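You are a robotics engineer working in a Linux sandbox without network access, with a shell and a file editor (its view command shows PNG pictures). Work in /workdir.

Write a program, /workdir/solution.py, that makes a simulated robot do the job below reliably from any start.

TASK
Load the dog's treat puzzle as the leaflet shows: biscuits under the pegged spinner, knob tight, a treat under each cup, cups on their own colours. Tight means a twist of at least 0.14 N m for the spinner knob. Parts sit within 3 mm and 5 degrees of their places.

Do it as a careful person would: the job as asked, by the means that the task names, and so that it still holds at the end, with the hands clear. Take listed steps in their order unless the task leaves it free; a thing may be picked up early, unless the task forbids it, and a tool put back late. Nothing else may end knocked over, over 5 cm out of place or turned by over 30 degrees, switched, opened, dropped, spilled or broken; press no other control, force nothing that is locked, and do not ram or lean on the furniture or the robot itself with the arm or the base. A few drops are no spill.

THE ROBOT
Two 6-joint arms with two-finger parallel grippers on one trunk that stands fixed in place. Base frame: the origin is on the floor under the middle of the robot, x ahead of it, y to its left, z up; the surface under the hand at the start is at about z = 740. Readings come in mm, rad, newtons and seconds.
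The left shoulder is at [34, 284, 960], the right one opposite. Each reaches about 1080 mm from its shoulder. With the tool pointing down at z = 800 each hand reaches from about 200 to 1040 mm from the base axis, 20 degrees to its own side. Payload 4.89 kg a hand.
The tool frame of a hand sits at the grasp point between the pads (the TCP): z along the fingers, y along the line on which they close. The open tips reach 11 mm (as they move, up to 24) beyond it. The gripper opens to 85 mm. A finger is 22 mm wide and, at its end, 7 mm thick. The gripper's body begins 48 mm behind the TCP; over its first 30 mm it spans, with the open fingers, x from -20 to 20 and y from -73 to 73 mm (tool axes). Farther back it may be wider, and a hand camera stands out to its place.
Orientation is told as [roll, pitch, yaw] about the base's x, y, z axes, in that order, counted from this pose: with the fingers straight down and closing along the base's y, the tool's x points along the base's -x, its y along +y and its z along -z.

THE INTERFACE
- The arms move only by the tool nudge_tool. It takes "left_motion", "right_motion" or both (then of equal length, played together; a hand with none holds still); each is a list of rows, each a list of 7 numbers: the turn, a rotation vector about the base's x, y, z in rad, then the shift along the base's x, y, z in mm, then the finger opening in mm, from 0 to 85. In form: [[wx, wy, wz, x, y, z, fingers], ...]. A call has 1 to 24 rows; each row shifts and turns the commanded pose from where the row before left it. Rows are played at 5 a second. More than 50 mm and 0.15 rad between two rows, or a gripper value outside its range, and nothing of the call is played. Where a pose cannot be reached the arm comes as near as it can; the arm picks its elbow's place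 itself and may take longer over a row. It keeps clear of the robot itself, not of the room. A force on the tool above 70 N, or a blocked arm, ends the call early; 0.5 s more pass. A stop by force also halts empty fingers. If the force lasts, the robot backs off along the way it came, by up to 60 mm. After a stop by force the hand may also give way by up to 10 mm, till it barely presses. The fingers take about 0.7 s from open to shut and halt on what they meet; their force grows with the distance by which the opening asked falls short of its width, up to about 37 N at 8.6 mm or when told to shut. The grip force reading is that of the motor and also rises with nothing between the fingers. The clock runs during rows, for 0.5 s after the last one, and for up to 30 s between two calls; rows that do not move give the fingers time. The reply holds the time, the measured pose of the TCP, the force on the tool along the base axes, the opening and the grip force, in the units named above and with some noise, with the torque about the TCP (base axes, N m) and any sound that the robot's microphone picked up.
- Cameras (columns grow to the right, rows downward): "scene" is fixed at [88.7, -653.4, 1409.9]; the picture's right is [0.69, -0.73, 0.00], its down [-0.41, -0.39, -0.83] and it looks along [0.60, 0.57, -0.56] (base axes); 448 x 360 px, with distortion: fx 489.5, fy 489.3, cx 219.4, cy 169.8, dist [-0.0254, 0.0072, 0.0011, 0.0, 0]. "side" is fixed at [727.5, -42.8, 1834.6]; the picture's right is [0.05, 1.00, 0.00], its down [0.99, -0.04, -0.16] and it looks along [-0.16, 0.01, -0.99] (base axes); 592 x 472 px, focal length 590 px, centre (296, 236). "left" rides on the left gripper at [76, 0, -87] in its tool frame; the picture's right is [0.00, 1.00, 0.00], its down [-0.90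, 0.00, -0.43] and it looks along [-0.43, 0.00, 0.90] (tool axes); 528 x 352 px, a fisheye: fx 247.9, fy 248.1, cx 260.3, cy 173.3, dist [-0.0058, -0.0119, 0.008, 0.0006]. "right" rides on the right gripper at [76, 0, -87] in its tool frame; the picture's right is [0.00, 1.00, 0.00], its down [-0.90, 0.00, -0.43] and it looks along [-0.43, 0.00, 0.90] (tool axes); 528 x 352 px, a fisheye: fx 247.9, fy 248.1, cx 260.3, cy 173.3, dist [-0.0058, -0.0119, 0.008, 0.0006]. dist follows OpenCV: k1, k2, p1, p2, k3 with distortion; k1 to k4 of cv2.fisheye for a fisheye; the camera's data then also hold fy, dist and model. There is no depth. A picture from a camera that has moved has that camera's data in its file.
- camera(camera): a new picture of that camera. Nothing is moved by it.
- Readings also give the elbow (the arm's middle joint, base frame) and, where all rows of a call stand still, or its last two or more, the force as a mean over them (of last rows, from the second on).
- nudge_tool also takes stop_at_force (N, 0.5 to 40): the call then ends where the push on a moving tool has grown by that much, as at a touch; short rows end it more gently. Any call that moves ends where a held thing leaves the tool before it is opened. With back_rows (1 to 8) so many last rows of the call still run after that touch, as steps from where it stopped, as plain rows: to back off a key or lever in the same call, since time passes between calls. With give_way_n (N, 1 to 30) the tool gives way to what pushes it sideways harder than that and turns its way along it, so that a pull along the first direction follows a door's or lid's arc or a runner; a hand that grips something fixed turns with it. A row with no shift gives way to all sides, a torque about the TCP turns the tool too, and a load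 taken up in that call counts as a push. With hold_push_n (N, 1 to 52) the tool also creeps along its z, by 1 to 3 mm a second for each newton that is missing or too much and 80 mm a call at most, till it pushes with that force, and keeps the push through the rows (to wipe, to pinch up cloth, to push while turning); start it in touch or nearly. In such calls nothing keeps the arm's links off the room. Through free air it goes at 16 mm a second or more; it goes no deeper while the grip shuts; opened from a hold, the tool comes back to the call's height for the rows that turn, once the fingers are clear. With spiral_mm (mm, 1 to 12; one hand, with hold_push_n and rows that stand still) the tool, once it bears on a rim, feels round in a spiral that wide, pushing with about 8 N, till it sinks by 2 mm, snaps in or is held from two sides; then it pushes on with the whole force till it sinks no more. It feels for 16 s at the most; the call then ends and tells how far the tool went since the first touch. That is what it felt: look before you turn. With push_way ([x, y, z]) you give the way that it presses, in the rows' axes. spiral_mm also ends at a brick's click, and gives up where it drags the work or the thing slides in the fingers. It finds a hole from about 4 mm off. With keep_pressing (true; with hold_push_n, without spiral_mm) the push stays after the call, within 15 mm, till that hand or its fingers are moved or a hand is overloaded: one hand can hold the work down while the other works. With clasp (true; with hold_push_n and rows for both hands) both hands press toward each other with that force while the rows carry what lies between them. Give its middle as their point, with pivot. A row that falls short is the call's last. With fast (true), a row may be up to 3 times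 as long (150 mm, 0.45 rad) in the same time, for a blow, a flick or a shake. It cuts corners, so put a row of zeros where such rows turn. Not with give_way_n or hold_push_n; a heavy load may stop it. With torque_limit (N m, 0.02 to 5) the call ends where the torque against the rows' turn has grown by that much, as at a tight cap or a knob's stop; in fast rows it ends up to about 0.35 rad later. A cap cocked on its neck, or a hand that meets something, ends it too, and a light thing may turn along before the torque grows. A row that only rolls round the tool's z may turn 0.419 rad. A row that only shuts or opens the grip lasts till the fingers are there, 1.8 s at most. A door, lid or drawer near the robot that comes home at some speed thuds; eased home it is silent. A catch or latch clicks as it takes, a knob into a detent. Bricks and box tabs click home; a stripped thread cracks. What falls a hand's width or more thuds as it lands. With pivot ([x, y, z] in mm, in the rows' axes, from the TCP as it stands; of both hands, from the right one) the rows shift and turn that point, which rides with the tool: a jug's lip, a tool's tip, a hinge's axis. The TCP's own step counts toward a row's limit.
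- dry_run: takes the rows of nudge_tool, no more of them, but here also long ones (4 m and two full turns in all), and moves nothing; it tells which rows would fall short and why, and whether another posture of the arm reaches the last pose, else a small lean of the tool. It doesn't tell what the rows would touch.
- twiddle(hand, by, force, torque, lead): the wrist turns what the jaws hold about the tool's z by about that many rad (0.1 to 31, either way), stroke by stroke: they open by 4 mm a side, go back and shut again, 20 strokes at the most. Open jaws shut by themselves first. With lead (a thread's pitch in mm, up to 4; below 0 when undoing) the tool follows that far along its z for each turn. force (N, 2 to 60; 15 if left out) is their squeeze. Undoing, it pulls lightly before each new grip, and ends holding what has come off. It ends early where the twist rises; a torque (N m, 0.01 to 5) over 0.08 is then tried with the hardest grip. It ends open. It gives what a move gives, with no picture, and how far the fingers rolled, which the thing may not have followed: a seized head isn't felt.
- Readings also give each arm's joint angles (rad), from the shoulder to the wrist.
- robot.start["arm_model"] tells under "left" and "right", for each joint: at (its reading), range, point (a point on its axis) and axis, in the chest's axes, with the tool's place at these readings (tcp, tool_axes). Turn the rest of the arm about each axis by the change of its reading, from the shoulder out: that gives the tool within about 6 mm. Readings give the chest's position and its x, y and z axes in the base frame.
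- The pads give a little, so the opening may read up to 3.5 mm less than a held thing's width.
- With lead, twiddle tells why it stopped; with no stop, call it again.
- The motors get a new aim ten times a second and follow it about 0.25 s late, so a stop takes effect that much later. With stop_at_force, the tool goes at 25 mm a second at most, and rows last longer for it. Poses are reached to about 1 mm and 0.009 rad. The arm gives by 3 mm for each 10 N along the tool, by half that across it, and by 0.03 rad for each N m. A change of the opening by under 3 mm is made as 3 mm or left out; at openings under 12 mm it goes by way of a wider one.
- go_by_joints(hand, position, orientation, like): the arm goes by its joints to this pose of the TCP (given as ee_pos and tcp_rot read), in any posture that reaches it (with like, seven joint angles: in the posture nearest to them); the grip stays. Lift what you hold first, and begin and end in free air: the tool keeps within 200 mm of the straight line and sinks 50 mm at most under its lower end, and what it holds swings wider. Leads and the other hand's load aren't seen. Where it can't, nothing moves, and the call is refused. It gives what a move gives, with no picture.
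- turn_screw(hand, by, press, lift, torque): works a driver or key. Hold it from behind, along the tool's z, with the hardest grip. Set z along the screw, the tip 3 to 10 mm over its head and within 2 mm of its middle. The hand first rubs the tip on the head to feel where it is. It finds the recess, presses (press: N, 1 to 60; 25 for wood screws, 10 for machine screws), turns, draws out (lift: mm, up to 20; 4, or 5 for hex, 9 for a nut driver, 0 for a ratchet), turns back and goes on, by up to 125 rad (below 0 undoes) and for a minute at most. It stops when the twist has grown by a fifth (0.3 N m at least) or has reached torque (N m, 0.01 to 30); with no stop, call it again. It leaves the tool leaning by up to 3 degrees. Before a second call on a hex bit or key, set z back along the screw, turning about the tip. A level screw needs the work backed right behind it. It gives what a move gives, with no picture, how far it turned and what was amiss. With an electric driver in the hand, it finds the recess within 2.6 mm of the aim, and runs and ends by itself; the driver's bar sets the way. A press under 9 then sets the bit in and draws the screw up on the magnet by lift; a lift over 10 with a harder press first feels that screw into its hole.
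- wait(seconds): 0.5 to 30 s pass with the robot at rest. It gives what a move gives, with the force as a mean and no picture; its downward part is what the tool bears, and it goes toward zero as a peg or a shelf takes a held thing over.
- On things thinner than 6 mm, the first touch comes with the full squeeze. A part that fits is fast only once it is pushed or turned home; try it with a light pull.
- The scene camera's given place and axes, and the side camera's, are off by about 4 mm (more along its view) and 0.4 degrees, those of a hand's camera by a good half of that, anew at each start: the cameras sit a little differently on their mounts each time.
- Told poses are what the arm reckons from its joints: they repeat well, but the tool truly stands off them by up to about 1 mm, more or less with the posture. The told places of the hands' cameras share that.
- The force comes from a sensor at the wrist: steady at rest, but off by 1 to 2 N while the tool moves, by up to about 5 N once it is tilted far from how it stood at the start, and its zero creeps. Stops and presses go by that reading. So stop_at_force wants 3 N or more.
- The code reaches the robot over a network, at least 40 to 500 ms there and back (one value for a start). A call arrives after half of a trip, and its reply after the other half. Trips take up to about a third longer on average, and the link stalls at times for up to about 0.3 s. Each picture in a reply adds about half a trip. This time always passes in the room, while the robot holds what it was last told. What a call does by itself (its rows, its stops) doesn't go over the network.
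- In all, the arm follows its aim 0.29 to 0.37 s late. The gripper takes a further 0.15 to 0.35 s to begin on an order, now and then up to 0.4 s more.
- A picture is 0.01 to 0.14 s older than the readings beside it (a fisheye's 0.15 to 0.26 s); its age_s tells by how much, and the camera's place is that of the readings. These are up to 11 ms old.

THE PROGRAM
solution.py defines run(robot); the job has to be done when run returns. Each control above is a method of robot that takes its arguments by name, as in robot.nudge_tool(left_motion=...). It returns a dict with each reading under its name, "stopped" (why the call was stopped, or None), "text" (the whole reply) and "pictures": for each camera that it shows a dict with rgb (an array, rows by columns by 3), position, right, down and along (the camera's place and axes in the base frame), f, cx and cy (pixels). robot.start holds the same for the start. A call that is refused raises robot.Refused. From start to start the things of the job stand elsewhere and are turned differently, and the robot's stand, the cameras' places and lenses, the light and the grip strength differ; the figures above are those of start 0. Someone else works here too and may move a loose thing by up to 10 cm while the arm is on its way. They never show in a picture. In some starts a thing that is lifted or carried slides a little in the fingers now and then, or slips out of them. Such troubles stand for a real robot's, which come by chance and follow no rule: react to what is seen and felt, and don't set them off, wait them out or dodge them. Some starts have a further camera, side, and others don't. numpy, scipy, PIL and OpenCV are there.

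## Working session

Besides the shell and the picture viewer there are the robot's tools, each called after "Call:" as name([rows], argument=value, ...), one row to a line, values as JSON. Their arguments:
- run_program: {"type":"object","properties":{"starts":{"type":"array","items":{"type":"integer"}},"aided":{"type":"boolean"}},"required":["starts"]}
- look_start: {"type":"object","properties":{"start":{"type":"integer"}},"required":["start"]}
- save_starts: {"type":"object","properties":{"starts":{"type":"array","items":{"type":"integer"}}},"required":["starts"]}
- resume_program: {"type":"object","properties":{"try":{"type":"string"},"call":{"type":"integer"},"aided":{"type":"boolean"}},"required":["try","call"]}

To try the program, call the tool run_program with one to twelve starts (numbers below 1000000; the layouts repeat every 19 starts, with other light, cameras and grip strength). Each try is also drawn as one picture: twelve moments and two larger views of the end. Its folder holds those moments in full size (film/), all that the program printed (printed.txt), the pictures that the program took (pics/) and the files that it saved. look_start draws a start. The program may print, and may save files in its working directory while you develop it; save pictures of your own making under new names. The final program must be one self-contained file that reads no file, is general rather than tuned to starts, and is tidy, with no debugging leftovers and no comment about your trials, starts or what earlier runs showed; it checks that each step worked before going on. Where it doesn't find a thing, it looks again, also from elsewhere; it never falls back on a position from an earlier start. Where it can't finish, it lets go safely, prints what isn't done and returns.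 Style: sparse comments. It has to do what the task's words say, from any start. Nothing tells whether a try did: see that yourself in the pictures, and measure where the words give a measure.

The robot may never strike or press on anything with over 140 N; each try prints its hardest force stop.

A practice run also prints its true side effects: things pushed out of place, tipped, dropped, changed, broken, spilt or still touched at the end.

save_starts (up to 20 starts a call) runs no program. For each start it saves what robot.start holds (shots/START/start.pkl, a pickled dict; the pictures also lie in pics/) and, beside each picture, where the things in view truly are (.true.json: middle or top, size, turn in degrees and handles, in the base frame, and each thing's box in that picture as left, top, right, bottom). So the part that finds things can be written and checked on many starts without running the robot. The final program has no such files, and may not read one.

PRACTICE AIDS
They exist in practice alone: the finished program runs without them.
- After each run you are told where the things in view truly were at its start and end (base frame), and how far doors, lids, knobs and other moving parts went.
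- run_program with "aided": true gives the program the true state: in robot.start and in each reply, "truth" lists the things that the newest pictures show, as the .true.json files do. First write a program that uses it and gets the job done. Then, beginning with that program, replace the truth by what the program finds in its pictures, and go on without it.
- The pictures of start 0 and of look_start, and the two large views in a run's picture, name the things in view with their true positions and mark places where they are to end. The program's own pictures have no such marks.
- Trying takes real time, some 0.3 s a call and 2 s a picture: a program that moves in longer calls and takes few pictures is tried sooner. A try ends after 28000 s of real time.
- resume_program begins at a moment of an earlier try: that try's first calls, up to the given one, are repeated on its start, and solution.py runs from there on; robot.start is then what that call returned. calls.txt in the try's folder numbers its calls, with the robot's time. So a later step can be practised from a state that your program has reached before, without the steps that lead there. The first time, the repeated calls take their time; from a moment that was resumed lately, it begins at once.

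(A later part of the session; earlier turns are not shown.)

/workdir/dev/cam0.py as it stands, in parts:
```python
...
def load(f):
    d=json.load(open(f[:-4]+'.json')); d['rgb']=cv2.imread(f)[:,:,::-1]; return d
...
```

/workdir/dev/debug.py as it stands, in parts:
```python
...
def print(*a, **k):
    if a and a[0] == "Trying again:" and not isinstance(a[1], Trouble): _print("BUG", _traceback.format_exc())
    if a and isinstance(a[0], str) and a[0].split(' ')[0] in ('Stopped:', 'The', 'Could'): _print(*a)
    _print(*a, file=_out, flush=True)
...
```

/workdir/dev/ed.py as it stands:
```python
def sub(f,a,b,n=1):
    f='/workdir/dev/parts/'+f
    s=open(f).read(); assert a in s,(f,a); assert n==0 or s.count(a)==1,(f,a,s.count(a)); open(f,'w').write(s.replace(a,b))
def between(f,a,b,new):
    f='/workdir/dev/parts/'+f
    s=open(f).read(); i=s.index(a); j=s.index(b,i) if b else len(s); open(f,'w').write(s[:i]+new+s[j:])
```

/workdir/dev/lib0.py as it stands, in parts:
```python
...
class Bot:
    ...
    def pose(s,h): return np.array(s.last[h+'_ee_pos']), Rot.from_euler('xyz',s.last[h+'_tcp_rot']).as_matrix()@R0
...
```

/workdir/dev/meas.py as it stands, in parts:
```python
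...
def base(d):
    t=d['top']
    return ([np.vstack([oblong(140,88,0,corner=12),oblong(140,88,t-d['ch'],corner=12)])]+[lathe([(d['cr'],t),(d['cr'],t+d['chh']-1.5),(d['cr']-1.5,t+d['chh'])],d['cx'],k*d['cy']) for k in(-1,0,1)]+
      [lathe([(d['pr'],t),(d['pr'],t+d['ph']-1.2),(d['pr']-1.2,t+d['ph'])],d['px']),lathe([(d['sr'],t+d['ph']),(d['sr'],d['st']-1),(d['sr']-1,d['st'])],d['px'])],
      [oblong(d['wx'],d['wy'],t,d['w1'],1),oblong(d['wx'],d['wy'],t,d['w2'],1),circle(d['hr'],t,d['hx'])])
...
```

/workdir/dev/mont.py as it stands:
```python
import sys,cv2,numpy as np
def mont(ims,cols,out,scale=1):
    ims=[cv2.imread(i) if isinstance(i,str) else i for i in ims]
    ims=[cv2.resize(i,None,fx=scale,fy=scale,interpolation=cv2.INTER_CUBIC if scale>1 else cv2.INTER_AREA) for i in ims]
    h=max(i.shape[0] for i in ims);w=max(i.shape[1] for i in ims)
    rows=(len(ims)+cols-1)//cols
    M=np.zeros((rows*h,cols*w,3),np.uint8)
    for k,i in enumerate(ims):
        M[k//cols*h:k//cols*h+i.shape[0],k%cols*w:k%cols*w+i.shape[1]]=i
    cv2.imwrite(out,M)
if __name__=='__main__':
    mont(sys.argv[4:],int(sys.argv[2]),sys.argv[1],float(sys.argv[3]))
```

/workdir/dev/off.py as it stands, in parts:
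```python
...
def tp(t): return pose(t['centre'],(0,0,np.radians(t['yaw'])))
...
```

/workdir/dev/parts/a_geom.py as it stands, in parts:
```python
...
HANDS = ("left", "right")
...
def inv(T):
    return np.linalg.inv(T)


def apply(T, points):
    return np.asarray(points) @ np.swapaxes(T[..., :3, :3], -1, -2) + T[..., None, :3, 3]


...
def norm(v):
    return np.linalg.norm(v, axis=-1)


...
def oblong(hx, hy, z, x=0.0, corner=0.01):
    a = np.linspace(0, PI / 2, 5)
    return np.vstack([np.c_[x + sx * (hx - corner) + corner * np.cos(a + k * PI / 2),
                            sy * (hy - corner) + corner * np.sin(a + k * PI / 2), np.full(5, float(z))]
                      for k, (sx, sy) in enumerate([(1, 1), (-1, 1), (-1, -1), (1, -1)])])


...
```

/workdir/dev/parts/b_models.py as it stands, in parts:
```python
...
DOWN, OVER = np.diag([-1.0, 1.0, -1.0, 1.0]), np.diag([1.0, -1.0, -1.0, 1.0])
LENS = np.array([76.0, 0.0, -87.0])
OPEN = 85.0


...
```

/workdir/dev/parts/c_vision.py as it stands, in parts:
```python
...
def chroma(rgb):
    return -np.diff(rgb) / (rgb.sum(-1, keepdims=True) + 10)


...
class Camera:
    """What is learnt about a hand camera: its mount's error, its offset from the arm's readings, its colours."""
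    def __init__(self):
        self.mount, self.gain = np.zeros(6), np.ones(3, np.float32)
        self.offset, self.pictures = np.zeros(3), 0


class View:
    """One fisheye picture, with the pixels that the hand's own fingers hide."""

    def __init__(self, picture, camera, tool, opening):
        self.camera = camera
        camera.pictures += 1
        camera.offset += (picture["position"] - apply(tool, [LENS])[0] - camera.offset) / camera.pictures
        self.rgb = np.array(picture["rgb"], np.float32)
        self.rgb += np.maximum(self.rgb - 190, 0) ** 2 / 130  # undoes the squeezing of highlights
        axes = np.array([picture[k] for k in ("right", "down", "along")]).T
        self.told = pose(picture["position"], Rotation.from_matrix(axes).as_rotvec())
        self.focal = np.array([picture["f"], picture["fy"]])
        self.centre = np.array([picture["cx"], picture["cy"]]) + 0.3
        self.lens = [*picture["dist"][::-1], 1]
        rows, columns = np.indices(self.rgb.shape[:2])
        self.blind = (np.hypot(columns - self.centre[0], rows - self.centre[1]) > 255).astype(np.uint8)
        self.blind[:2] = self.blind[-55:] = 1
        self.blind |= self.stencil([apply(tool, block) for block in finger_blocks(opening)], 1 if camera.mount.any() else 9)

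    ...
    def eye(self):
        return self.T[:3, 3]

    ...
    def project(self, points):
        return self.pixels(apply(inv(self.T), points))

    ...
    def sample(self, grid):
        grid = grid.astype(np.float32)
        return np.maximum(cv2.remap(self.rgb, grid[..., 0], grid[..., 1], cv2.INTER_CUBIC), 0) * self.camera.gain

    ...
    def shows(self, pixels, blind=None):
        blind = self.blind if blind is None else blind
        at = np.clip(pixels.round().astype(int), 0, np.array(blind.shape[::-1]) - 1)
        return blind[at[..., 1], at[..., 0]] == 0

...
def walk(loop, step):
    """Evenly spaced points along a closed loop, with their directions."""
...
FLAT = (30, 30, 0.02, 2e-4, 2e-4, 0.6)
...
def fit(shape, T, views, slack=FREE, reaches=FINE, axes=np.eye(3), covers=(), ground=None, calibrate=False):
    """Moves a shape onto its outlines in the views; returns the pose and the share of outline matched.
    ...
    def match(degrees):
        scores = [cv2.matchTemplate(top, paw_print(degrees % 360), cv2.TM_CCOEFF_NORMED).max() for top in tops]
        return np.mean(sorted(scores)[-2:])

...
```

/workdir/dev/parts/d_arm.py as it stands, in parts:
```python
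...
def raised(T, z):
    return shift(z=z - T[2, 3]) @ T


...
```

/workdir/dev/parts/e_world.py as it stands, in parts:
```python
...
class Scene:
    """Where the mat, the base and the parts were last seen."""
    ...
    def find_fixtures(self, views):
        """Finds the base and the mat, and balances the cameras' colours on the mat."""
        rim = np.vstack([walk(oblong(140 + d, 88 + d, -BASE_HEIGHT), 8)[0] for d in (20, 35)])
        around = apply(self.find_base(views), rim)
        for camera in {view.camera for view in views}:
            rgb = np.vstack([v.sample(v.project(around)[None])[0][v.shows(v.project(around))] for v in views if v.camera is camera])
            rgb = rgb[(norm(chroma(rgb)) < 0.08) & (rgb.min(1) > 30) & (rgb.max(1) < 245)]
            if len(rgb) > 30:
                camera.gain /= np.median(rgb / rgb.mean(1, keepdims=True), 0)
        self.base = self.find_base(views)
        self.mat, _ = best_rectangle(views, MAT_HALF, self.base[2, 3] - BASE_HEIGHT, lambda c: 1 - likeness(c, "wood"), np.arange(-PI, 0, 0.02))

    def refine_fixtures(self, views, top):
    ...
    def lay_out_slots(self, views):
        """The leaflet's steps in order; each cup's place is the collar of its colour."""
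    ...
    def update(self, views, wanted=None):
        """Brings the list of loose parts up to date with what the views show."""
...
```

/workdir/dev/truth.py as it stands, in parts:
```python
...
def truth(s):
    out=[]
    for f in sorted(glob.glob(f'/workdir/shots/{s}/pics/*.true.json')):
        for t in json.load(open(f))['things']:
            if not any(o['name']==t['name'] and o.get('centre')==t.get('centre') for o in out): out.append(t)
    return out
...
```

View /workdir/v/a.png

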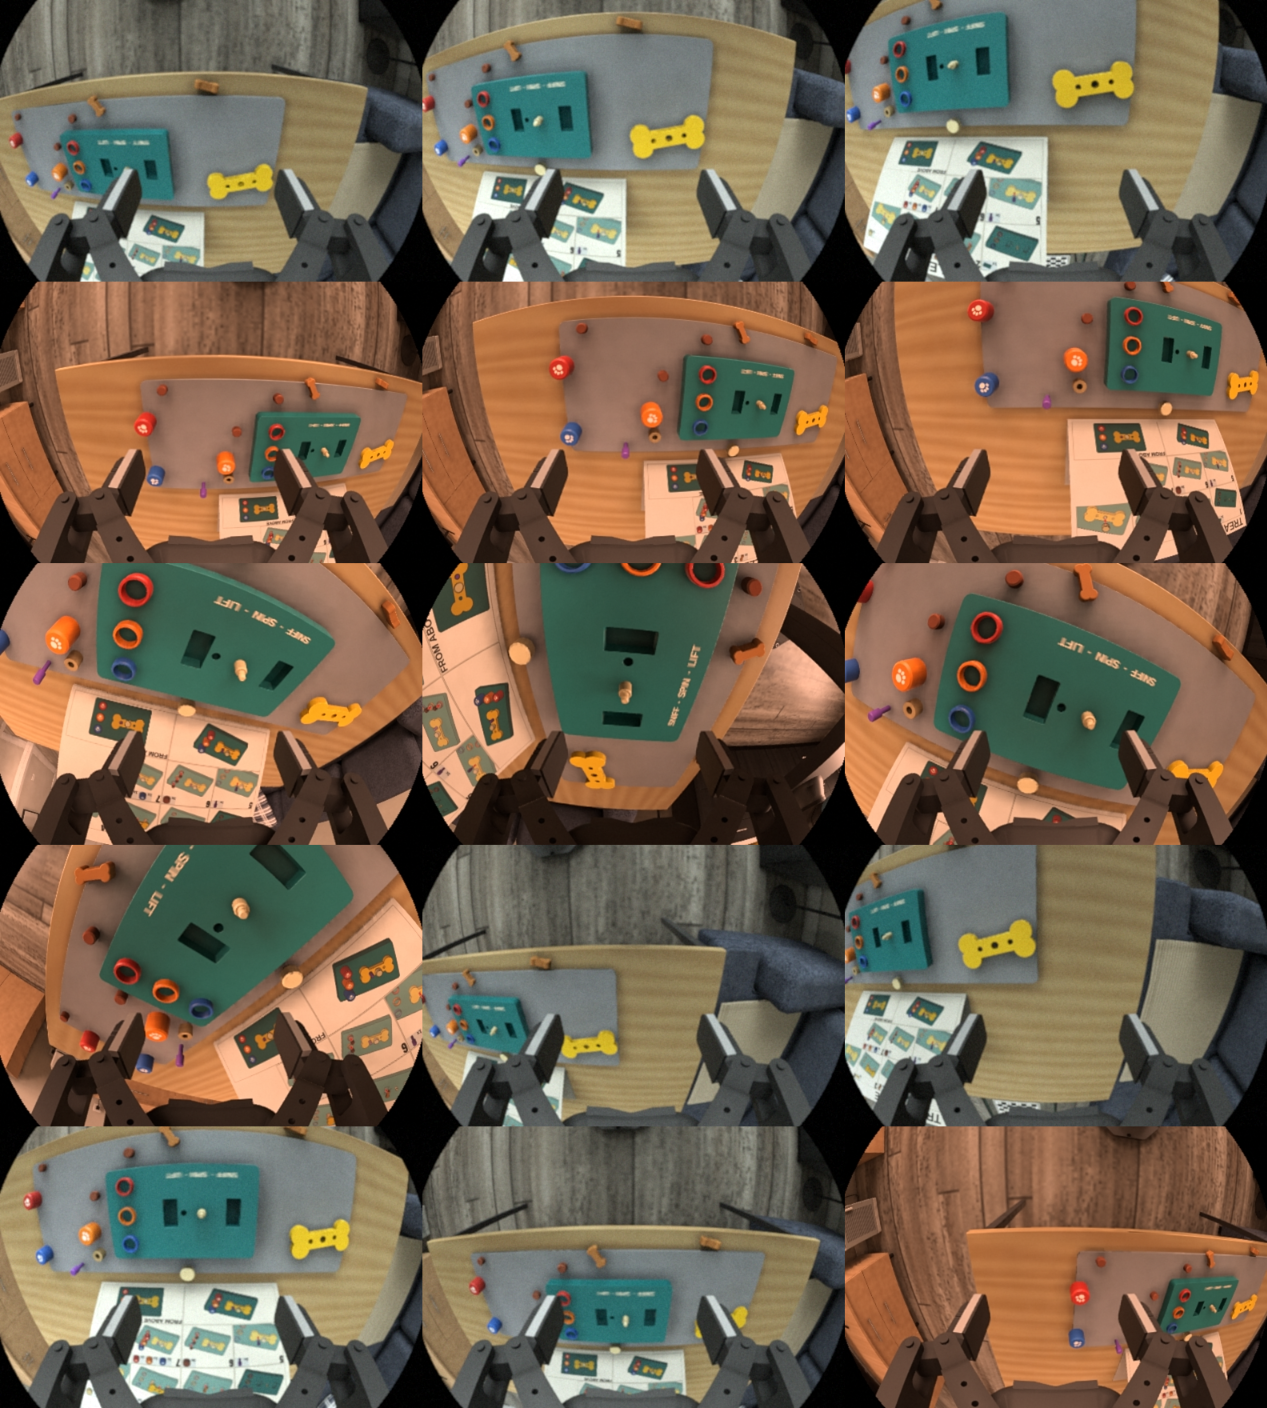

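```bash
cd /workdir; ls shots | sort -n | tr '\n' ' '; ls shots/1000 shots/1000/pics; cat dev/truth.py; cat > dev/t36.py <<'EOF'
"""Colour of the fingers and of the mat in the start pictures."""
from off import *
import sys,json
def startviews(s):
    st=pickle.load(open(f'/workdir/shots/{s}/start.pkl','rb')); o={}
    for h in HANDS:
        T=pose(st[h+'_ee_pos'],Rotation.from_euler('xyz',st[h+'_tcp_rot']).as_rotvec())@DOWN
        o[h]=(View(st['pictures'][h],Camera(),T,85.0),T)
    return st,o
if __name__=='__main__':
    rows=[]
    for s in sorted(map(int,os.listdir('/workdir/shots'))):
        st,o=startviews(s); tr=truth(s); b=[t for t in tr if 'base' in t['name']]
        if not b: continue
        G=apply(raised(tp(b[0]),776),np.vstack([walk(oblong(140+d,88+d,-28),8)[0] for d in (20,35)]))
        for h,(v,T) in o.items():
            px=v.sample(v.project(G)[None])[0][v.shows(v.project(G))]
            palm=v.rgb[325:345,215:305].reshape(-1,3)
            if len(px)>20: rows.append((s,h[0],*chroma(np.median(px,0)),np.median(px),*chroma(np.median(palm,0)),np.median(palm)))
    A=np.array([r[2:] for r in rows]); print(len(A)); print(np.percentile(A,[0,1,5,50,95,99,100],axis=0).round(3).tolist())
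    for k in np.argsort(-norm(A[:,:2]))[:12]: print(rows[k][:2],A[k].round(3).tolist())
    print('diff',np.percentile(A[:,:2]-A[:,3:5],[0,5,50,95,100],axis=0).round(3).tolist())
EOF
cd dev; python t36.py
```

```text
0 1 2 3 4 5 6 7 8 9 10 11 12 13 14 15 16 17 18 19 20 21 22 23 24 25 26 27 28 29 30 31 32 33 34 35 36 37 1000 1001 1002 1003 1004 1005 1006 1007 1008 1009 1010 1011 1012 1013 1014 1015 1016 1017 1018 1019 1020 1021 1022 1023 1024 1025 1026 1027 1028 1029 1030 1031 1032 1033 1034 1035 1036 1037 1038 1039 1040 1041 1042 1043 1044 1045 1046 1047 1048 1049 1050 1051 1052 1053 1054 1055 1056 1057 1058 1059 shots/1000:
pics
start.pkl

shots/1000/pics:
000_left.json
000_left.png
000_left.true.json
000_right.json
000_right.png
000_right.true.json
000_scene.json
000_scene.png
000_scene.true.json
000_side.json
000_side.png
000_side.true.json
import json,glob,pickle,numpy as np
def truth(s):
    out=[]
    for f in sorted(glob.glob(f'/workdir/shots/{s}/pics/*.true.json')):
        for t in json.load(open(f))['things']:
            if not any(o['name']==t['name'] and o.get('centre')==t.get('centre') for o in out): out.append(t)
    return out
if __name__=='__main__':
    import sys
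    for s in sys.argv[1:]:
        d=pickle.load(open(f'/workdir/shots/{s}/start.pkl','rb'))
        print('==',s,list(d['pictures']),d['left_ee_pos'],d['right_ee_pos'],d['left_tcp_rot'],d['right_tcp_rot'],d['chest position'])
        print('  '+'; '.join(f"{t['name'].split()[0] if 'cup' in t['name'] else t['name'].split()[-1]} {int(t['centre'][0])},{int(t['centre'][1])},{int(t['centre'][2])} y{int(t['yaw'])}"+(f" T{t['tilt']}" if t['tilt'] else '') for t in sorted(truth(s),key=lambda t:t['name'])))
196
[[-0.071, -0.033, 80.708, -0.026, -0.02, 60.0], [-0.035, -0.025, 87.215, -0.019, -0.018, 67.95], [-0.03, -0.017, 95.818, -0.015, -0.011, 81.0], [-0.007, 0.007, 119.34, 0.005, 0.012, 105.5], [0.016, 0.029, 156.119, 0.026, 0.039, 137.75], [0.028, 0.055, 170.004, 0.039, 0.044, 161.275], [0.032, 0.061, 172.386, 0.05, 0.058, 167.0]]
(1047, 'l') [-0.07100000232458115, 0.01899999938905239, 106.11699676513672, -0.004999999888241291, -0.004999999888241291, 119.0]
(1015, 'l') [0.01600000075995922, 0.061000000685453415, 142.43899536132812, 0.017999999225139618, 0.020999999716877937, 107.0]
(1015, 'r') [-0.02199999988079071, 0.05700000002980232, 100.25499725341797, 0.013000000268220901, 0.019999999552965164, 96.0]
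(2, 'r') [0.004000000189989805, 0.054999999701976776, 95.06600189208984, 0.017000000923871994, 0.04100000113248825, 92.0]
(14, 'r') [-0.03799999877810478, -0.02500000037252903, 111.75900268554688, -0.023000000044703484, -0.019999999552965164, 126.0]
(1053, 'r') [-0.03099999949336052, 0.03099999949336052, 129.08799743652344, -0.009999999776482582, 0.019999999552965164, 127.0]
(2, 'l') [0.009999999776482582, 0.041999999433755875, 96.94499969482422, 0.014000000432133675, 0.039000000804662704, 90.0]
(1053, 'l') [0.01600000075995922, 0.039000000804662704, 131.4510040283203, 0.010999999940395355, 0.03200000151991844, 119.0]
(15, 'r') [-0.03500000014901161, -0.023000000044703484, 125.33300018310547, -0.026000000536441803, -0.003000000026077032, 114.0]
(1056, 'r') [-0.03099999949336052, -0.02800000086426735, 140.01600646972656, -0.017999999225139618, -0.019999999552965164, 160.0]
(1036, 'l') [0.029999999329447746, 0.028999999165534973, 114.14700317382812, 0.03999999910593033, 0.029999999329447746, 103.0]
(1028, 'r') [0.017999999225139618, 0.03700000047683716, 103.07599639892578, 0.028999999165534973, 0.02500000037252903, 88.0]
diff [[-0.065, -0.064], [-0.028, -0.019], [-0.011, -0.006], [-0.002, 0.012], [0.009, 0.042]]
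```

```bash
cd /workdir; python - <<'EOF'
import cv2,glob,numpy as np
ims=[cv2.imread(f'/workdir/runs/029_start73/pics/000_{h}.png') for h in ('left','right')]+[cv2.imread('/workdir/shots/1047/pics/000_left.png')]
rows=[np.hstack(ims)]
t=[]
for r in sorted(glob.glob('/workdir/runs/029_*')):
    for h in ('left','right'):
        f=sorted(glob.glob(f'{r}/pics/0[0-2][0-9]_{h}.png'))[2]
        im=cv2.resize(cv2.imread(f),(264,176),interpolation=cv2.INTER_AREA); cv2.putText(im,r[-2:]+h[0],(5,20),0,.6,(255,255,255),2); t.append(im)
rows+=[np.hstack(t[i:i+6]) for i in range(0,24,6)]
cv2.imwrite('/workdir/v/a.png',np.vstack(rows))
EOF
```

```text
(no output)
```

View /workdir/v/a.png

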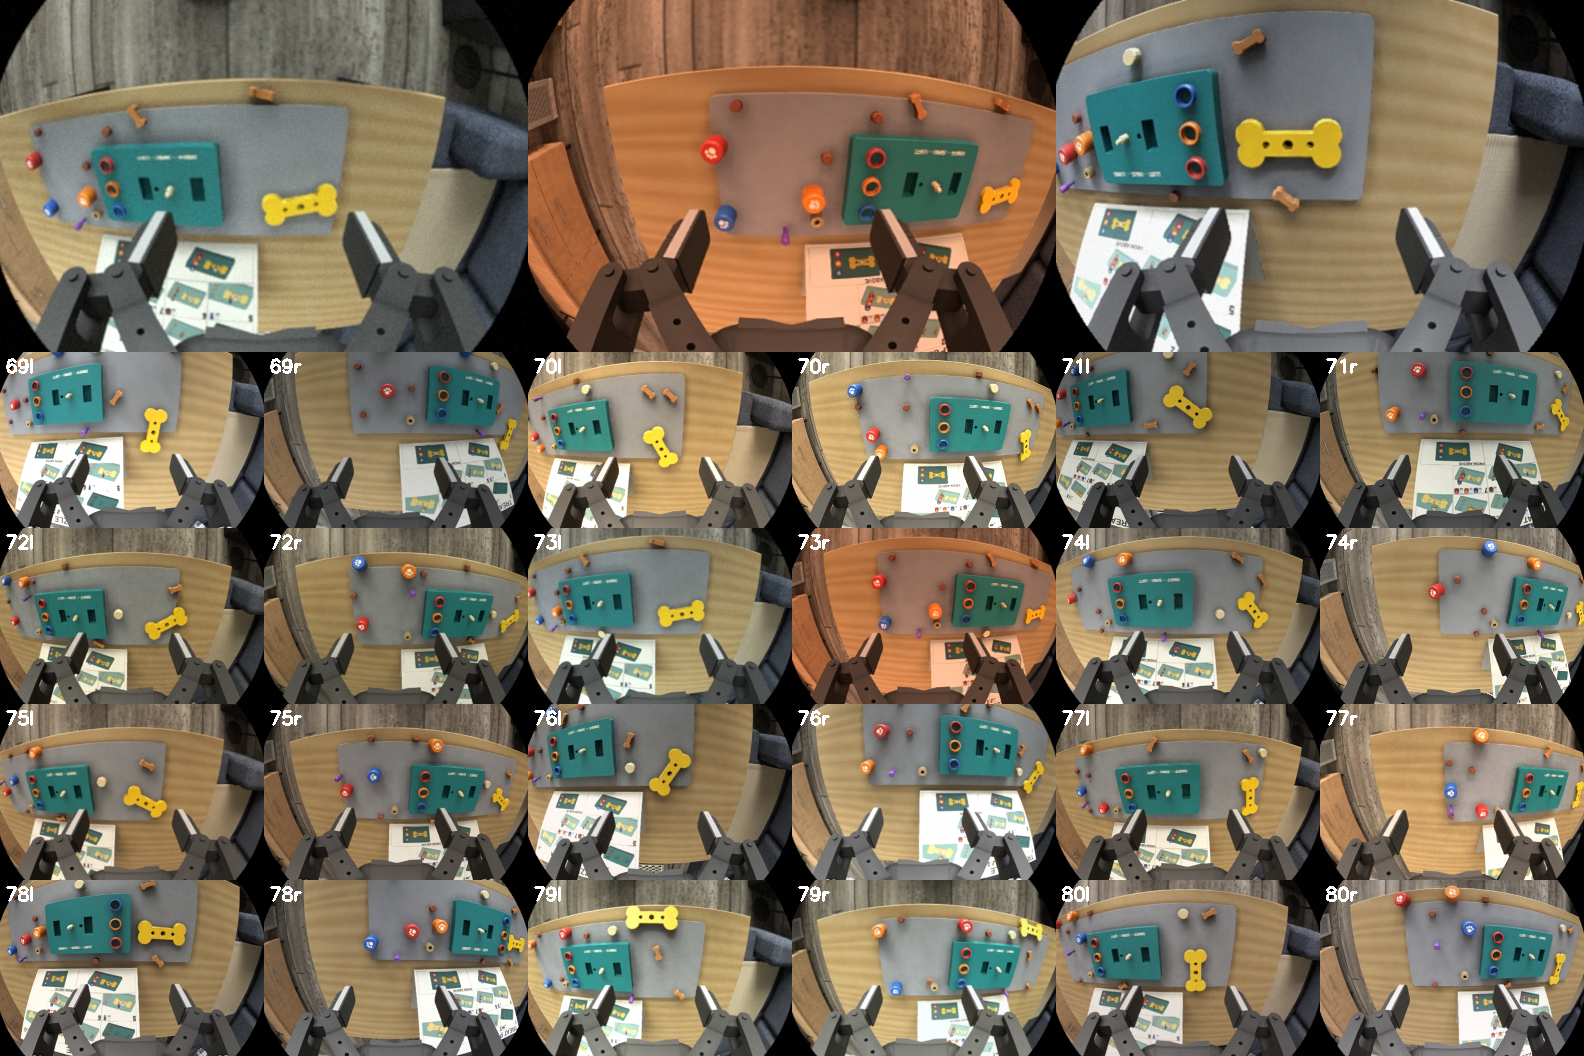

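```bash
cd /workdir/dev; cat > /tmp/e.py <<'EOF'
from ed import *
sub('c_vision.py','''        self.offset, self.pictures = np.zeros(3), 0

''','''        self.offset, self.pictures = np.zeros(3), 0

    def balance(self, greys):
        self.gain /= np.median((greys + 1) / (greys + 1).mean(1, keepdims=True), 0)

''')
sub('c_vision.py','''highlights
''','''highlights
        if camera.pictures == 1:
            camera.balance(self.rgb[PALM].reshape(-1, 3))
''')
sub('b_models.py','''LENS = np.array([76.0, 0.0, -87.0])
''','''LENS = np.array([76.0, 0.0, -87.0])
PALM = np.s_[-16:-2, 225:300]  # where a hand's camera sees its own grey palm
''')
sub('e_world.py','''                camera.gain /= np.median(rgb / rgb.mean(1, keepdims=True), 0)
''','''                camera.balance(rgb)
''')
EOF
PYTHONPATH=. python /tmp/e.py
cat > fin.py <<'EOF'
"""Views of a run of the final build, from its saved pictures."""
from off import *
import json,re
MOUNT=np.eye(4); MOUNT[:3,:3]=np.array([[0,1,0],[-0.9025,0,-0.4307],[-0.4307,0,0.9025]]).T; MOUNT[:3,3]=LENS
class Shot: pass
def load(run):
    out=[]
    for f in sorted(glob.glob(f'/workdir/runs/{run}/pics/*.png')):
        m=re.match(r'(\d+)_(left|right)',os.path.basename(f))
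        if not m or int(m[1])==0: continue
        s=Shot(); s.i,s.hand=int(m[1]),m[2]; s.pic={k:np.array(v) if isinstance(v,list) else v for k,v in json.load(open(f[:-3]+'json')).items()}; s.f=f
        C=np.eye(4); C[:3,:3]=np.array([s.pic[k] for k in ('right','down','along')]).T; C[:3,3]=s.pic['position']; s.T=C@inv(MOUNT); out.append(s)
    return sorted(out,key=lambda s:s.i)
def view(s,cams,w=85.,tweak=None):
    rgb=cv2.imread(s.f)[:,:,::-1]
    s.v=View(dict(s.pic,rgb=tweak(rgb,s.hand) if tweak else rgb),cams[s.hand],s.T,w); return s.v
def fshots(run,tweak=None,second=10):
    out=load(run); cams={h:Camera() for h in HANDS}; sc=Scene()
    sv=[view(s,cams,85.,tweak) for s in out[:6]]; sc.find_fixtures(sv); sc.refine_fixtures(sv,sc.base[2,3]); sc.cal={}; near=[]
    for h in ('right','left'):
        S=[s for s in out[6:] if s.hand==h and s.T[2,3]<985][:4]
        if len(S)<4: continue
        vs=[view(s,cams,85.,tweak) for s in S]; near+=vs
        B,q=fit(sc.base_shape,raised(sc.base,776),vs,FLAT,(10,6,3,2,1.5,1.5),calibrate=True); sc.base=B; sc.cal[h]=round(q,2)
    sc.refine_fixtures(sv+near,776); sc.lay_out_slots(near)
    return sc,out,cams,sv
if __name__=='__main__':
    import sys
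    sc,out,cams,sv=fshots(sys.argv[1]); print(sc.cal,[c.gain for c in cams.values()],sc.base[:3,3]); sc.update(sv); print(len(sc.things))
EOF
python fin.py 029_start73
```

```text
leaflet 0.67 [0.47 0.94 0.  ] 0.01
leaflet 0.7 [0.22 1.95 0.01] -0.05
{'right': 0.9, 'left': 0.84} [array([1.05, 0.98, 0.97], dtype=float32), array([0.79, 1.06, 1.28], dtype=float32)] [788.46   8.6  776.  ]
  seen biscuit [612.5 226.6 751.5] 0.03 0.81
  seen biscuit [643.22  -9.41 757.69] 1.0 0.78
  seen biscuit [643.72  -9.07 757.7 ] 0.29 0.76
  seen spinner [837.3  307.18 754.73] 1.0 0.93
  seen knob [916.15  17.49 762.56] 1.0 0.76
  seen knob [ 582.28 -116.91  752.65] 0.05 0.13
  seen knob [924.37 631.23 752.85] 0.24 0.25
  seen knob [706.65 545.8  840.75] -0.13 0.03
  seen knob [982.91 626.33 757.97] -0.82 0.38
  seen knob [1079.99  632.49  752.45] -0.88 0.29
  seen knob [1128.32  635.45  750.32] -0.35 0.19
  seen peg [ 901.68 -242.36  773.28] 1.0 0.91
  seen treat [ 746.15 -169.15  756.39] 1.0 0.97
  seen treat [ 653.32 -321.2   756.25] 1.0 0.83
  seen treat [669.7  -86.61 758.39] 0.99 0.93
  seen blue [ 867.36 -358.85  769.48] 1.0 0.92
  seen orange [ 822.31 -190.32  768.2 ] 1.0 0.81
  seen red [ 724.97 -363.42  764.88] 1.0 0.91
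11
```

Call:
save_starts(starts=[2000,2001,2002,2003,2004,2005,2006,2007,2008,2009,2010,2011,2012,2013,2014,2015,2016,2017,2018,2019])

```text
shots/2000: start.pkl, pics/000_scene.true.json, pics/000_right.true.json, pics/000_left.true.json, pics/000_side.true.json
shots/2001: start.pkl, pics/000_scene.true.json, pics/000_right.true.json, pics/000_left.true.json, pics/000_side.true.json
shots/2002: start.pkl, pics/000_scene.true.json, pics/000_right.true.json, pics/000_left.true.json, pics/000_side.true.json
shots/2003: start.pkl, pics/000_scene.true.json, pics/000_right.true.json, pics/000_left.true.json, pics/000_side.true.json
shots/2004: start.pkl, pics/000_scene.true.json, pics/000_right.true.json, pics/000_left.true.json, pics/000_side.true.json
shots/2005: start.pkl, pics/000_scene.true.json, pics/000_right.true.json, pics/000_left.true.json, pics/000_side.true.json
shots/2006: start.pkl, pics/000_scene.true.json, pics/000_right.true.json, pics/000_left.true.json, pics/000_side.true.json
shots/2007: start.pkl, pics/000_scene.true.json, pics/000_right.true.json, pics/000_left.true.json, pics/000_side.true.json
shots/2008: start.pkl, pics/000_scene.true.json, pics/000_right.true.json, pics/000_left.true.json, pics/000_side.true.json
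shots/2009: start.pkl, pics/000_scene.true.json, pics/000_right.true.json, pics/000_left.true.json, pics/000_side.true.json
shots/2010: start.pkl, pics/000_scene.true.json, pics/000_right.true.json, pics/000_left.true.json, pics/000_side.true.json
shots/2011: start.pkl, pics/000_scene.true.json, pics/000_right.true.json, pics/000_left.true.json, pics/000_side.true.json
shots/2012: start.pkl, pics/000_scene.true.json, pics/000_right.true.json, pics/000_left.true.json, pics/000_side.true.json
shots/2013: start.pkl, pics/000_scene.true.json, pics/000_right.true.json, pics/000_left.true.json, pics/000_side.true.json
shots/2014: start.pkl, pics/000_scene.true.json, pics/000_right.true.json, pics/000_left.true.json, pics/000_side.true.json
shots/2015: start.pkl, pics/000_scene.true.json, pics/000_right.true.json, pics/000_left.true.json, pics/000_side.true.json
shots/2016: start.pkl, pics/000_scene.true.json, pics/000_right.true.json, pics/000_left.true.json, pics/000_side.true.json
shots/2017: start.pkl, pics/000_scene.true.json, pics/000_right.true.json, pics/000_left.true.json, pics/000_side.true.json
shots/2018: start.pkl, pics/000_scene.true.json, pics/000_right.true.json, pics/000_left.true.json, pics/000_side.true.json
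shots/2019: start.pkl, pics/000_scene.true.json, pics/000_right.true.json, pics/000_left.true.json, pics/000_side.true.json
```

Call:
save_starts(starts=[2020,2021,2022,2023,2024,2025,2026,2027,2028,2029,2030,2031,2032,2033,2034,2035,2036,2037,2038,2039])

```text
shots/2020: start.pkl, pics/000_scene.true.json, pics/000_right.true.json, pics/000_left.true.json, pics/000_side.true.json
shots/2021: start.pkl, pics/000_scene.true.json, pics/000_right.true.json, pics/000_left.true.json, pics/000_side.true.json
shots/2022: start.pkl, pics/000_scene.true.json, pics/000_right.true.json, pics/000_left.true.json, pics/000_side.true.json
shots/2023: start.pkl, pics/000_scene.true.json, pics/000_right.true.json, pics/000_left.true.json, pics/000_side.true.json
shots/2024: start.pkl, pics/000_scene.true.json, pics/000_right.true.json, pics/000_left.true.json, pics/000_side.true.json
shots/2025: start.pkl, pics/000_scene.true.json, pics/000_right.true.json, pics/000_left.true.json, pics/000_side.true.json
shots/2026: start.pkl, pics/000_scene.true.json, pics/000_right.true.json, pics/000_left.true.json, pics/000_side.true.json
shots/2027: start.pkl, pics/000_scene.true.json, pics/000_right.true.json, pics/000_left.true.json, pics/000_side.true.json
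shots/2028: start.pkl, pics/000_scene.true.json, pics/000_right.true.json, pics/000_left.true.json, pics/000_side.true.json
shots/2029: start.pkl, pics/000_scene.true.json, pics/000_right.true.json, pics/000_left.true.json, pics/000_side.true.json
shots/2030: start.pkl, pics/000_scene.true.json, pics/000_right.true.json, pics/000_left.true.json, pics/000_side.true.json
shots/2031: start.pkl, pics/000_scene.true.json, pics/000_right.true.json, pics/000_left.true.json, pics/000_side.true.json
shots/2032: start.pkl, pics/000_scene.true.json, pics/000_right.true.json, pics/000_left.true.json, pics/000_side.true.json
shots/2033: start.pkl, pics/000_scene.true.json, pics/000_right.true.json, pics/000_left.true.json, pics/000_side.true.json
shots/2034: start.pkl, pics/000_scene.true.json, pics/000_right.true.json, pics/000_left.true.json, pics/000_side.true.json
shots/2035: start.pkl, pics/000_scene.true.json, pics/000_right.true.json, pics/000_left.true.json, pics/000_side.true.json
shots/2036: start.pkl, pics/000_scene.true.json, pics/000_right.true.json, pics/000_left.true.json, pics/000_side.true.json
shots/2037: start.pkl, pics/000_scene.true.json, pics/000_right.true.json, pics/000_left.true.json, pics/000_side.true.json
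shots/2038: start.pkl, pics/000_scene.true.json, pics/000_right.true.json, pics/000_left.true.json, pics/000_side.true.json
shots/2039: start.pkl, pics/000_scene.true.json, pics/000_right.true.json, pics/000_left.true.json, pics/000_side.true.json
```

Call:
save_starts(starts=[2040,2041,2042,2043,2044,2045,2046,2047,2048,2049,2050,2051,2052,2053,2054,2055,2056,2057,2058,2059])

```text
shots/2040: start.pkl, pics/000_scene.true.json, pics/000_right.true.json, pics/000_left.true.json, pics/000_side.true.json
shots/2041: start.pkl, pics/000_scene.true.json, pics/000_right.true.json, pics/000_left.true.json, pics/000_side.true.json
shots/2042: start.pkl, pics/000_scene.true.json, pics/000_right.true.json, pics/000_left.true.json, pics/000_side.true.json
shots/2043: start.pkl, pics/000_scene.true.json, pics/000_right.true.json, pics/000_left.true.json, pics/000_side.true.json
shots/2044: start.pkl, pics/000_scene.true.json, pics/000_right.true.json, pics/000_left.true.json, pics/000_side.true.json
shots/2045: start.pkl, pics/000_scene.true.json, pics/000_right.true.json, pics/000_left.true.json, pics/000_side.true.json
shots/2046: start.pkl, pics/000_scene.true.json, pics/000_right.true.json, pics/000_left.true.json, pics/000_side.true.json
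shots/2047: start.pkl, pics/000_scene.true.json, pics/000_right.true.json, pics/000_left.true.json, pics/000_side.true.json
shots/2048: start.pkl, pics/000_scene.true.json, pics/000_right.true.json, pics/000_left.true.json, pics/000_side.true.json
shots/2049: start.pkl, pics/000_scene.true.json, pics/000_right.true.json, pics/000_left.true.json, pics/000_side.true.json
shots/2050: start.pkl, pics/000_scene.true.json, pics/000_right.true.json, pics/000_left.true.json, pics/000_side.true.json
shots/2051: start.pkl, pics/000_scene.true.json, pics/000_right.true.json, pics/000_left.true.json, pics/000_side.true.json
shots/2052: start.pkl, pics/000_scene.true.json, pics/000_right.true.json, pics/000_left.true.json, pics/000_side.true.json
shots/2053: start.pkl, pics/000_scene.true.json, pics/000_right.true.json, pics/000_left.true.json, pics/000_side.true.json
shots/2054: start.pkl, pics/000_scene.true.json, pics/000_right.true.json, pics/000_left.true.json, pics/000_side.true.json
shots/2055: start.pkl, pics/000_scene.true.json, pics/000_right.true.json, pics/000_left.true.json, pics/000_side.true.json
shots/2056: start.pkl, pics/000_scene.true.json, pics/000_right.true.json, pics/000_left.true.json, pics/000_side.true.json
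shots/2057: start.pkl, pics/000_scene.true.json, pics/000_right.true.json, pics/000_left.true.json, pics/000_side.true.json
shots/2058: start.pkl, pics/000_scene.true.json, pics/000_right.true.json, pics/000_left.true.json, pics/000_side.true.json
shots/2059: start.pkl, pics/000_scene.true.json, pics/000_right.true.json, pics/000_left.true.json, pics/000_side.true.json
```

Call:
save_starts(starts=[2060,2061,2062,2063,2064,2065,2066,2067,2068,2069,2070,2071,2072,2073,2074,2075,2076,2077,2078,2079])

```text
shots/2060: start.pkl, pics/000_scene.true.json, pics/000_right.true.json, pics/000_left.true.json, pics/000_side.true.json
shots/2061: start.pkl, pics/000_scene.true.json, pics/000_right.true.json, pics/000_left.true.json, pics/000_side.true.json
shots/2062: start.pkl, pics/000_scene.true.json, pics/000_right.true.json, pics/000_left.true.json, pics/000_side.true.json
shots/2063: start.pkl, pics/000_scene.true.json, pics/000_right.true.json, pics/000_left.true.json, pics/000_side.true.json
shots/2064: start.pkl, pics/000_scene.true.json, pics/000_right.true.json, pics/000_left.true.json, pics/000_side.true.json
shots/2065: start.pkl, pics/000_scene.true.json, pics/000_right.true.json, pics/000_left.true.json, pics/000_side.true.json
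shots/2066: start.pkl, pics/000_scene.true.json, pics/000_right.true.json, pics/000_left.true.json, pics/000_side.true.json
shots/2067: start.pkl, pics/000_scene.true.json, pics/000_right.true.json, pics/000_left.true.json, pics/000_side.true.json
shots/2068: start.pkl, pics/000_scene.true.json, pics/000_right.true.json, pics/000_left.true.json, pics/000_side.true.json
shots/2069: start.pkl, pics/000_scene.true.json, pics/000_right.true.json, pics/000_left.true.json, pics/000_side.true.json
shots/2070: start.pkl, pics/000_scene.true.json, pics/000_right.true.json, pics/000_left.true.json, pics/000_side.true.json
shots/2071: start.pkl, pics/000_scene.true.json, pics/000_right.true.json, pics/000_left.true.json, pics/000_side.true.json
shots/2072: start.pkl, pics/000_scene.true.json, pics/000_right.true.json, pics/000_left.true.json, pics/000_side.true.json
shots/2073: start.pkl, pics/000_scene.true.json, pics/000_right.true.json, pics/000_left.true.json, pics/000_side.true.json
shots/2074: start.pkl, pics/000_scene.true.json, pics/000_right.true.json, pics/000_left.true.json, pics/000_side.true.json
shots/2075: start.pkl, pics/000_scene.true.json, pics/000_right.true.json, pics/000_left.true.json, pics/000_side.true.json
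shots/2076: start.pkl, pics/000_scene.true.json, pics/000_right.true.json, pics/000_left.true.json, pics/000_side.true.json
shots/2077: start.pkl, pics/000_scene.true.json, pics/000_right.true.json, pics/000_left.true.json, pics/000_side.true.json
shots/2078: start.pkl, pics/000_scene.true.json, pics/000_right.true.json, pics/000_left.true.json, pics/000_side.true.json
shots/2079: start.pkl, pics/000_scene.true.json, pics/000_right.true.json, pics/000_left.true.json, pics/000_side.true.json
```

Call:
save_starts(starts=[2080,2081,2082,2083,2084,2085,2086,2087,2088,2089,2090,2091,2092,2093,2094,2095,2096,2097,2098,2099])

```text
shots/2080: start.pkl, pics/000_scene.true.json, pics/000_right.true.json, pics/000_left.true.json, pics/000_side.true.json
shots/2081: start.pkl, pics/000_scene.true.json, pics/000_right.true.json, pics/000_left.true.json, pics/000_side.true.json
shots/2082: start.pkl, pics/000_scene.true.json, pics/000_right.true.json, pics/000_left.true.json, pics/000_side.true.json
shots/2083: start.pkl, pics/000_scene.true.json, pics/000_right.true.json, pics/000_left.true.json, pics/000_side.true.json
shots/2084: start.pkl, pics/000_scene.true.json, pics/000_right.true.json, pics/000_left.true.json, pics/000_side.true.json
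shots/2085: start.pkl, pics/000_scene.true.json, pics/000_right.true.json, pics/000_left.true.json, pics/000_side.true.json
shots/2086: start.pkl, pics/000_scene.true.json, pics/000_right.true.json, pics/000_left.true.json, pics/000_side.true.json
shots/2087: start.pkl, pics/000_scene.true.json, pics/000_right.true.json, pics/000_left.true.json, pics/000_side.true.json
shots/2088: start.pkl, pics/000_scene.true.json, pics/000_right.true.json, pics/000_left.true.json, pics/000_side.true.json
shots/2089: start.pkl, pics/000_scene.true.json, pics/000_right.true.json, pics/000_left.true.json, pics/000_side.true.json
shots/2090: start.pkl, pics/000_scene.true.json, pics/000_right.true.json, pics/000_left.true.json, pics/000_side.true.json
shots/2091: start.pkl, pics/000_scene.true.json, pics/000_right.true.json, pics/000_left.true.json, pics/000_side.true.json
shots/2092: start.pkl, pics/000_scene.true.json, pics/000_right.true.json, pics/000_left.true.json, pics/000_side.true.json
shots/2093: start.pkl, pics/000_scene.true.json, pics/000_right.true.json, pics/000_left.true.json, pics/000_side.true.json
shots/2094: start.pkl, pics/000_scene.true.json, pics/000_right.true.json, pics/000_left.true.json, pics/000_side.true.json
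shots/2095: start.pkl, pics/000_scene.true.json, pics/000_right.true.json, pics/000_left.true.json, pics/000_side.true.json
shots/2096: start.pkl, pics/000_scene.true.json, pics/000_right.true.json, pics/000_left.true.json, pics/000_side.true.json
shots/2097: start.pkl, pics/000_scene.true.json, pics/000_right.true.json, pics/000_left.true.json, pics/000_side.true.json
shots/2098: start.pkl, pics/000_scene.true.json, pics/000_right.true.json, pics/000_left.true.json, pics/000_side.true.json
shots/2099: start.pkl, pics/000_scene.true.json, pics/000_right.true.json, pics/000_left.true.json, pics/000_side.true.json
```

```bash
cd /workdir/dev; cat > t37.py <<'EOF'
"""Cast, brightness, grain and blur of the hand cameras over all saved starts; the extremes as a picture."""
from t36 import *
rows=[];ims={}
for s in sorted(map(int,os.listdir('/workdir/shots'))):
    st,o=startviews(s); tr=truth(s); b=[t for t in tr if 'base' in t['name']]
    if not b: continue
    G=apply(raised(tp(b[0]),776),np.vstack([walk(oblong(140+d,88+d,-28),8)[0] for d in (20,35)]))
    for h,(v,T) in o.items():
        px=v.sample(v.project(G)[None])[0][v.shows(v.project(G))]; g=v.rgb.mean(-1)
        if len(px)<20: continue
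        m=np.median(px,0); raw=m/v.camera.gain
        hf=g-cv2.GaussianBlur(g,(0,0),1.5); grain=1.48*np.median(abs(hf[PALM]))/np.median(g[PALM])
        gr=lambda x: np.percentile(np.hypot(*np.gradient(x))[200:300,60:470],99.5)
        sharp=gr(g)/gr(cv2.GaussianBlur(g,(0,0),2))
        rows.append((s,h[0],norm(chroma(raw)),norm(chroma(m)),m.mean(),grain,sharp)); ims[s,h[0]]=st['pictures'][h]['rgb']
A=np.array([r[2:] for r in rows],float); print(len(A),'cast residual bright grain sharp'); print(np.percentile(A,[0,1,5,50,95,99,100],axis=0).round(3).tolist())
pick=list(np.argsort(-A[:,0])[:3])+list(np.argsort(-A[:,1])[:1])+list(np.argsort(A[:,2])[:2])+list(np.argsort(-A[:,2])[:2])+list(np.argsort(-A[:,3])[:2])+list(np.argsort(A[:,4])[:2]); t=[]
for k in pick:
    print(rows[k][:2],A[k].round(3).tolist()); im=ims[rows[k][:2]][:,:,::-1].copy(); cv2.putText(im,f'{rows[k][0]}{rows[k][1]}',(5,20),0,.7,(255,255,255),2); t.append(im)
cv2.imwrite('/workdir/v/a.png',cv2.resize(np.vstack([np.hstack(t[i:i+3]) for i in range(0,12,3)]),None,fx=.8,fy=.8,interpolation=cv2.INTER_AREA))
EOF
python t37.py
```

```text
396 cast residual bright grain sharp
[[0.0, 0.001, 78.902, 0.004, 1.656], [0.003, 0.003, 86.97, 0.004, 1.702], [0.005, 0.006, 97.812, 0.005, 1.814], [0.018, 0.013, 120.929, 0.013, 2.258], [0.042, 0.027, 158.749, 0.029, 2.771], [0.061, 0.045, 177.148, 0.034, 2.886], [0.08, 0.072, 189.275, 0.045, 3.028]]
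(2041, 'r') [0.08, 0.045, 118.161, 0.019, 2.611]
(1047, 'l') [0.073, 0.072, 106.625, 0.013, 2.093]
(2048, 'r') [0.071, 0.024, 137.818, 0.025, 2.65]
(1047, 'l') [0.073, 0.072, 106.625, 0.013, 2.093]
(2009, 'r') [0.039, 0.011, 78.902, 0.014, 1.963]
(29, 'r') [0.013, 0.007, 79.993, 0.014, 2.48]
(2087, 'r') [0.006, 0.019, 189.275, 0.027, 2.452]
(2072, 'l') [0.03, 0.035, 182.91, 0.005, 2.157]
(2045, 'l') [0.02, 0.029, 118.317, 0.045, 2.089]
(8, 'l') [0.022, 0.014, 108.084, 0.036, 2.55]
(1029, 'l') [0.017, 0.003, 107.26, 0.009, 1.656]
(2099, 'r') [0.015, 0.014, 115.494, 0.015, 1.674]
```

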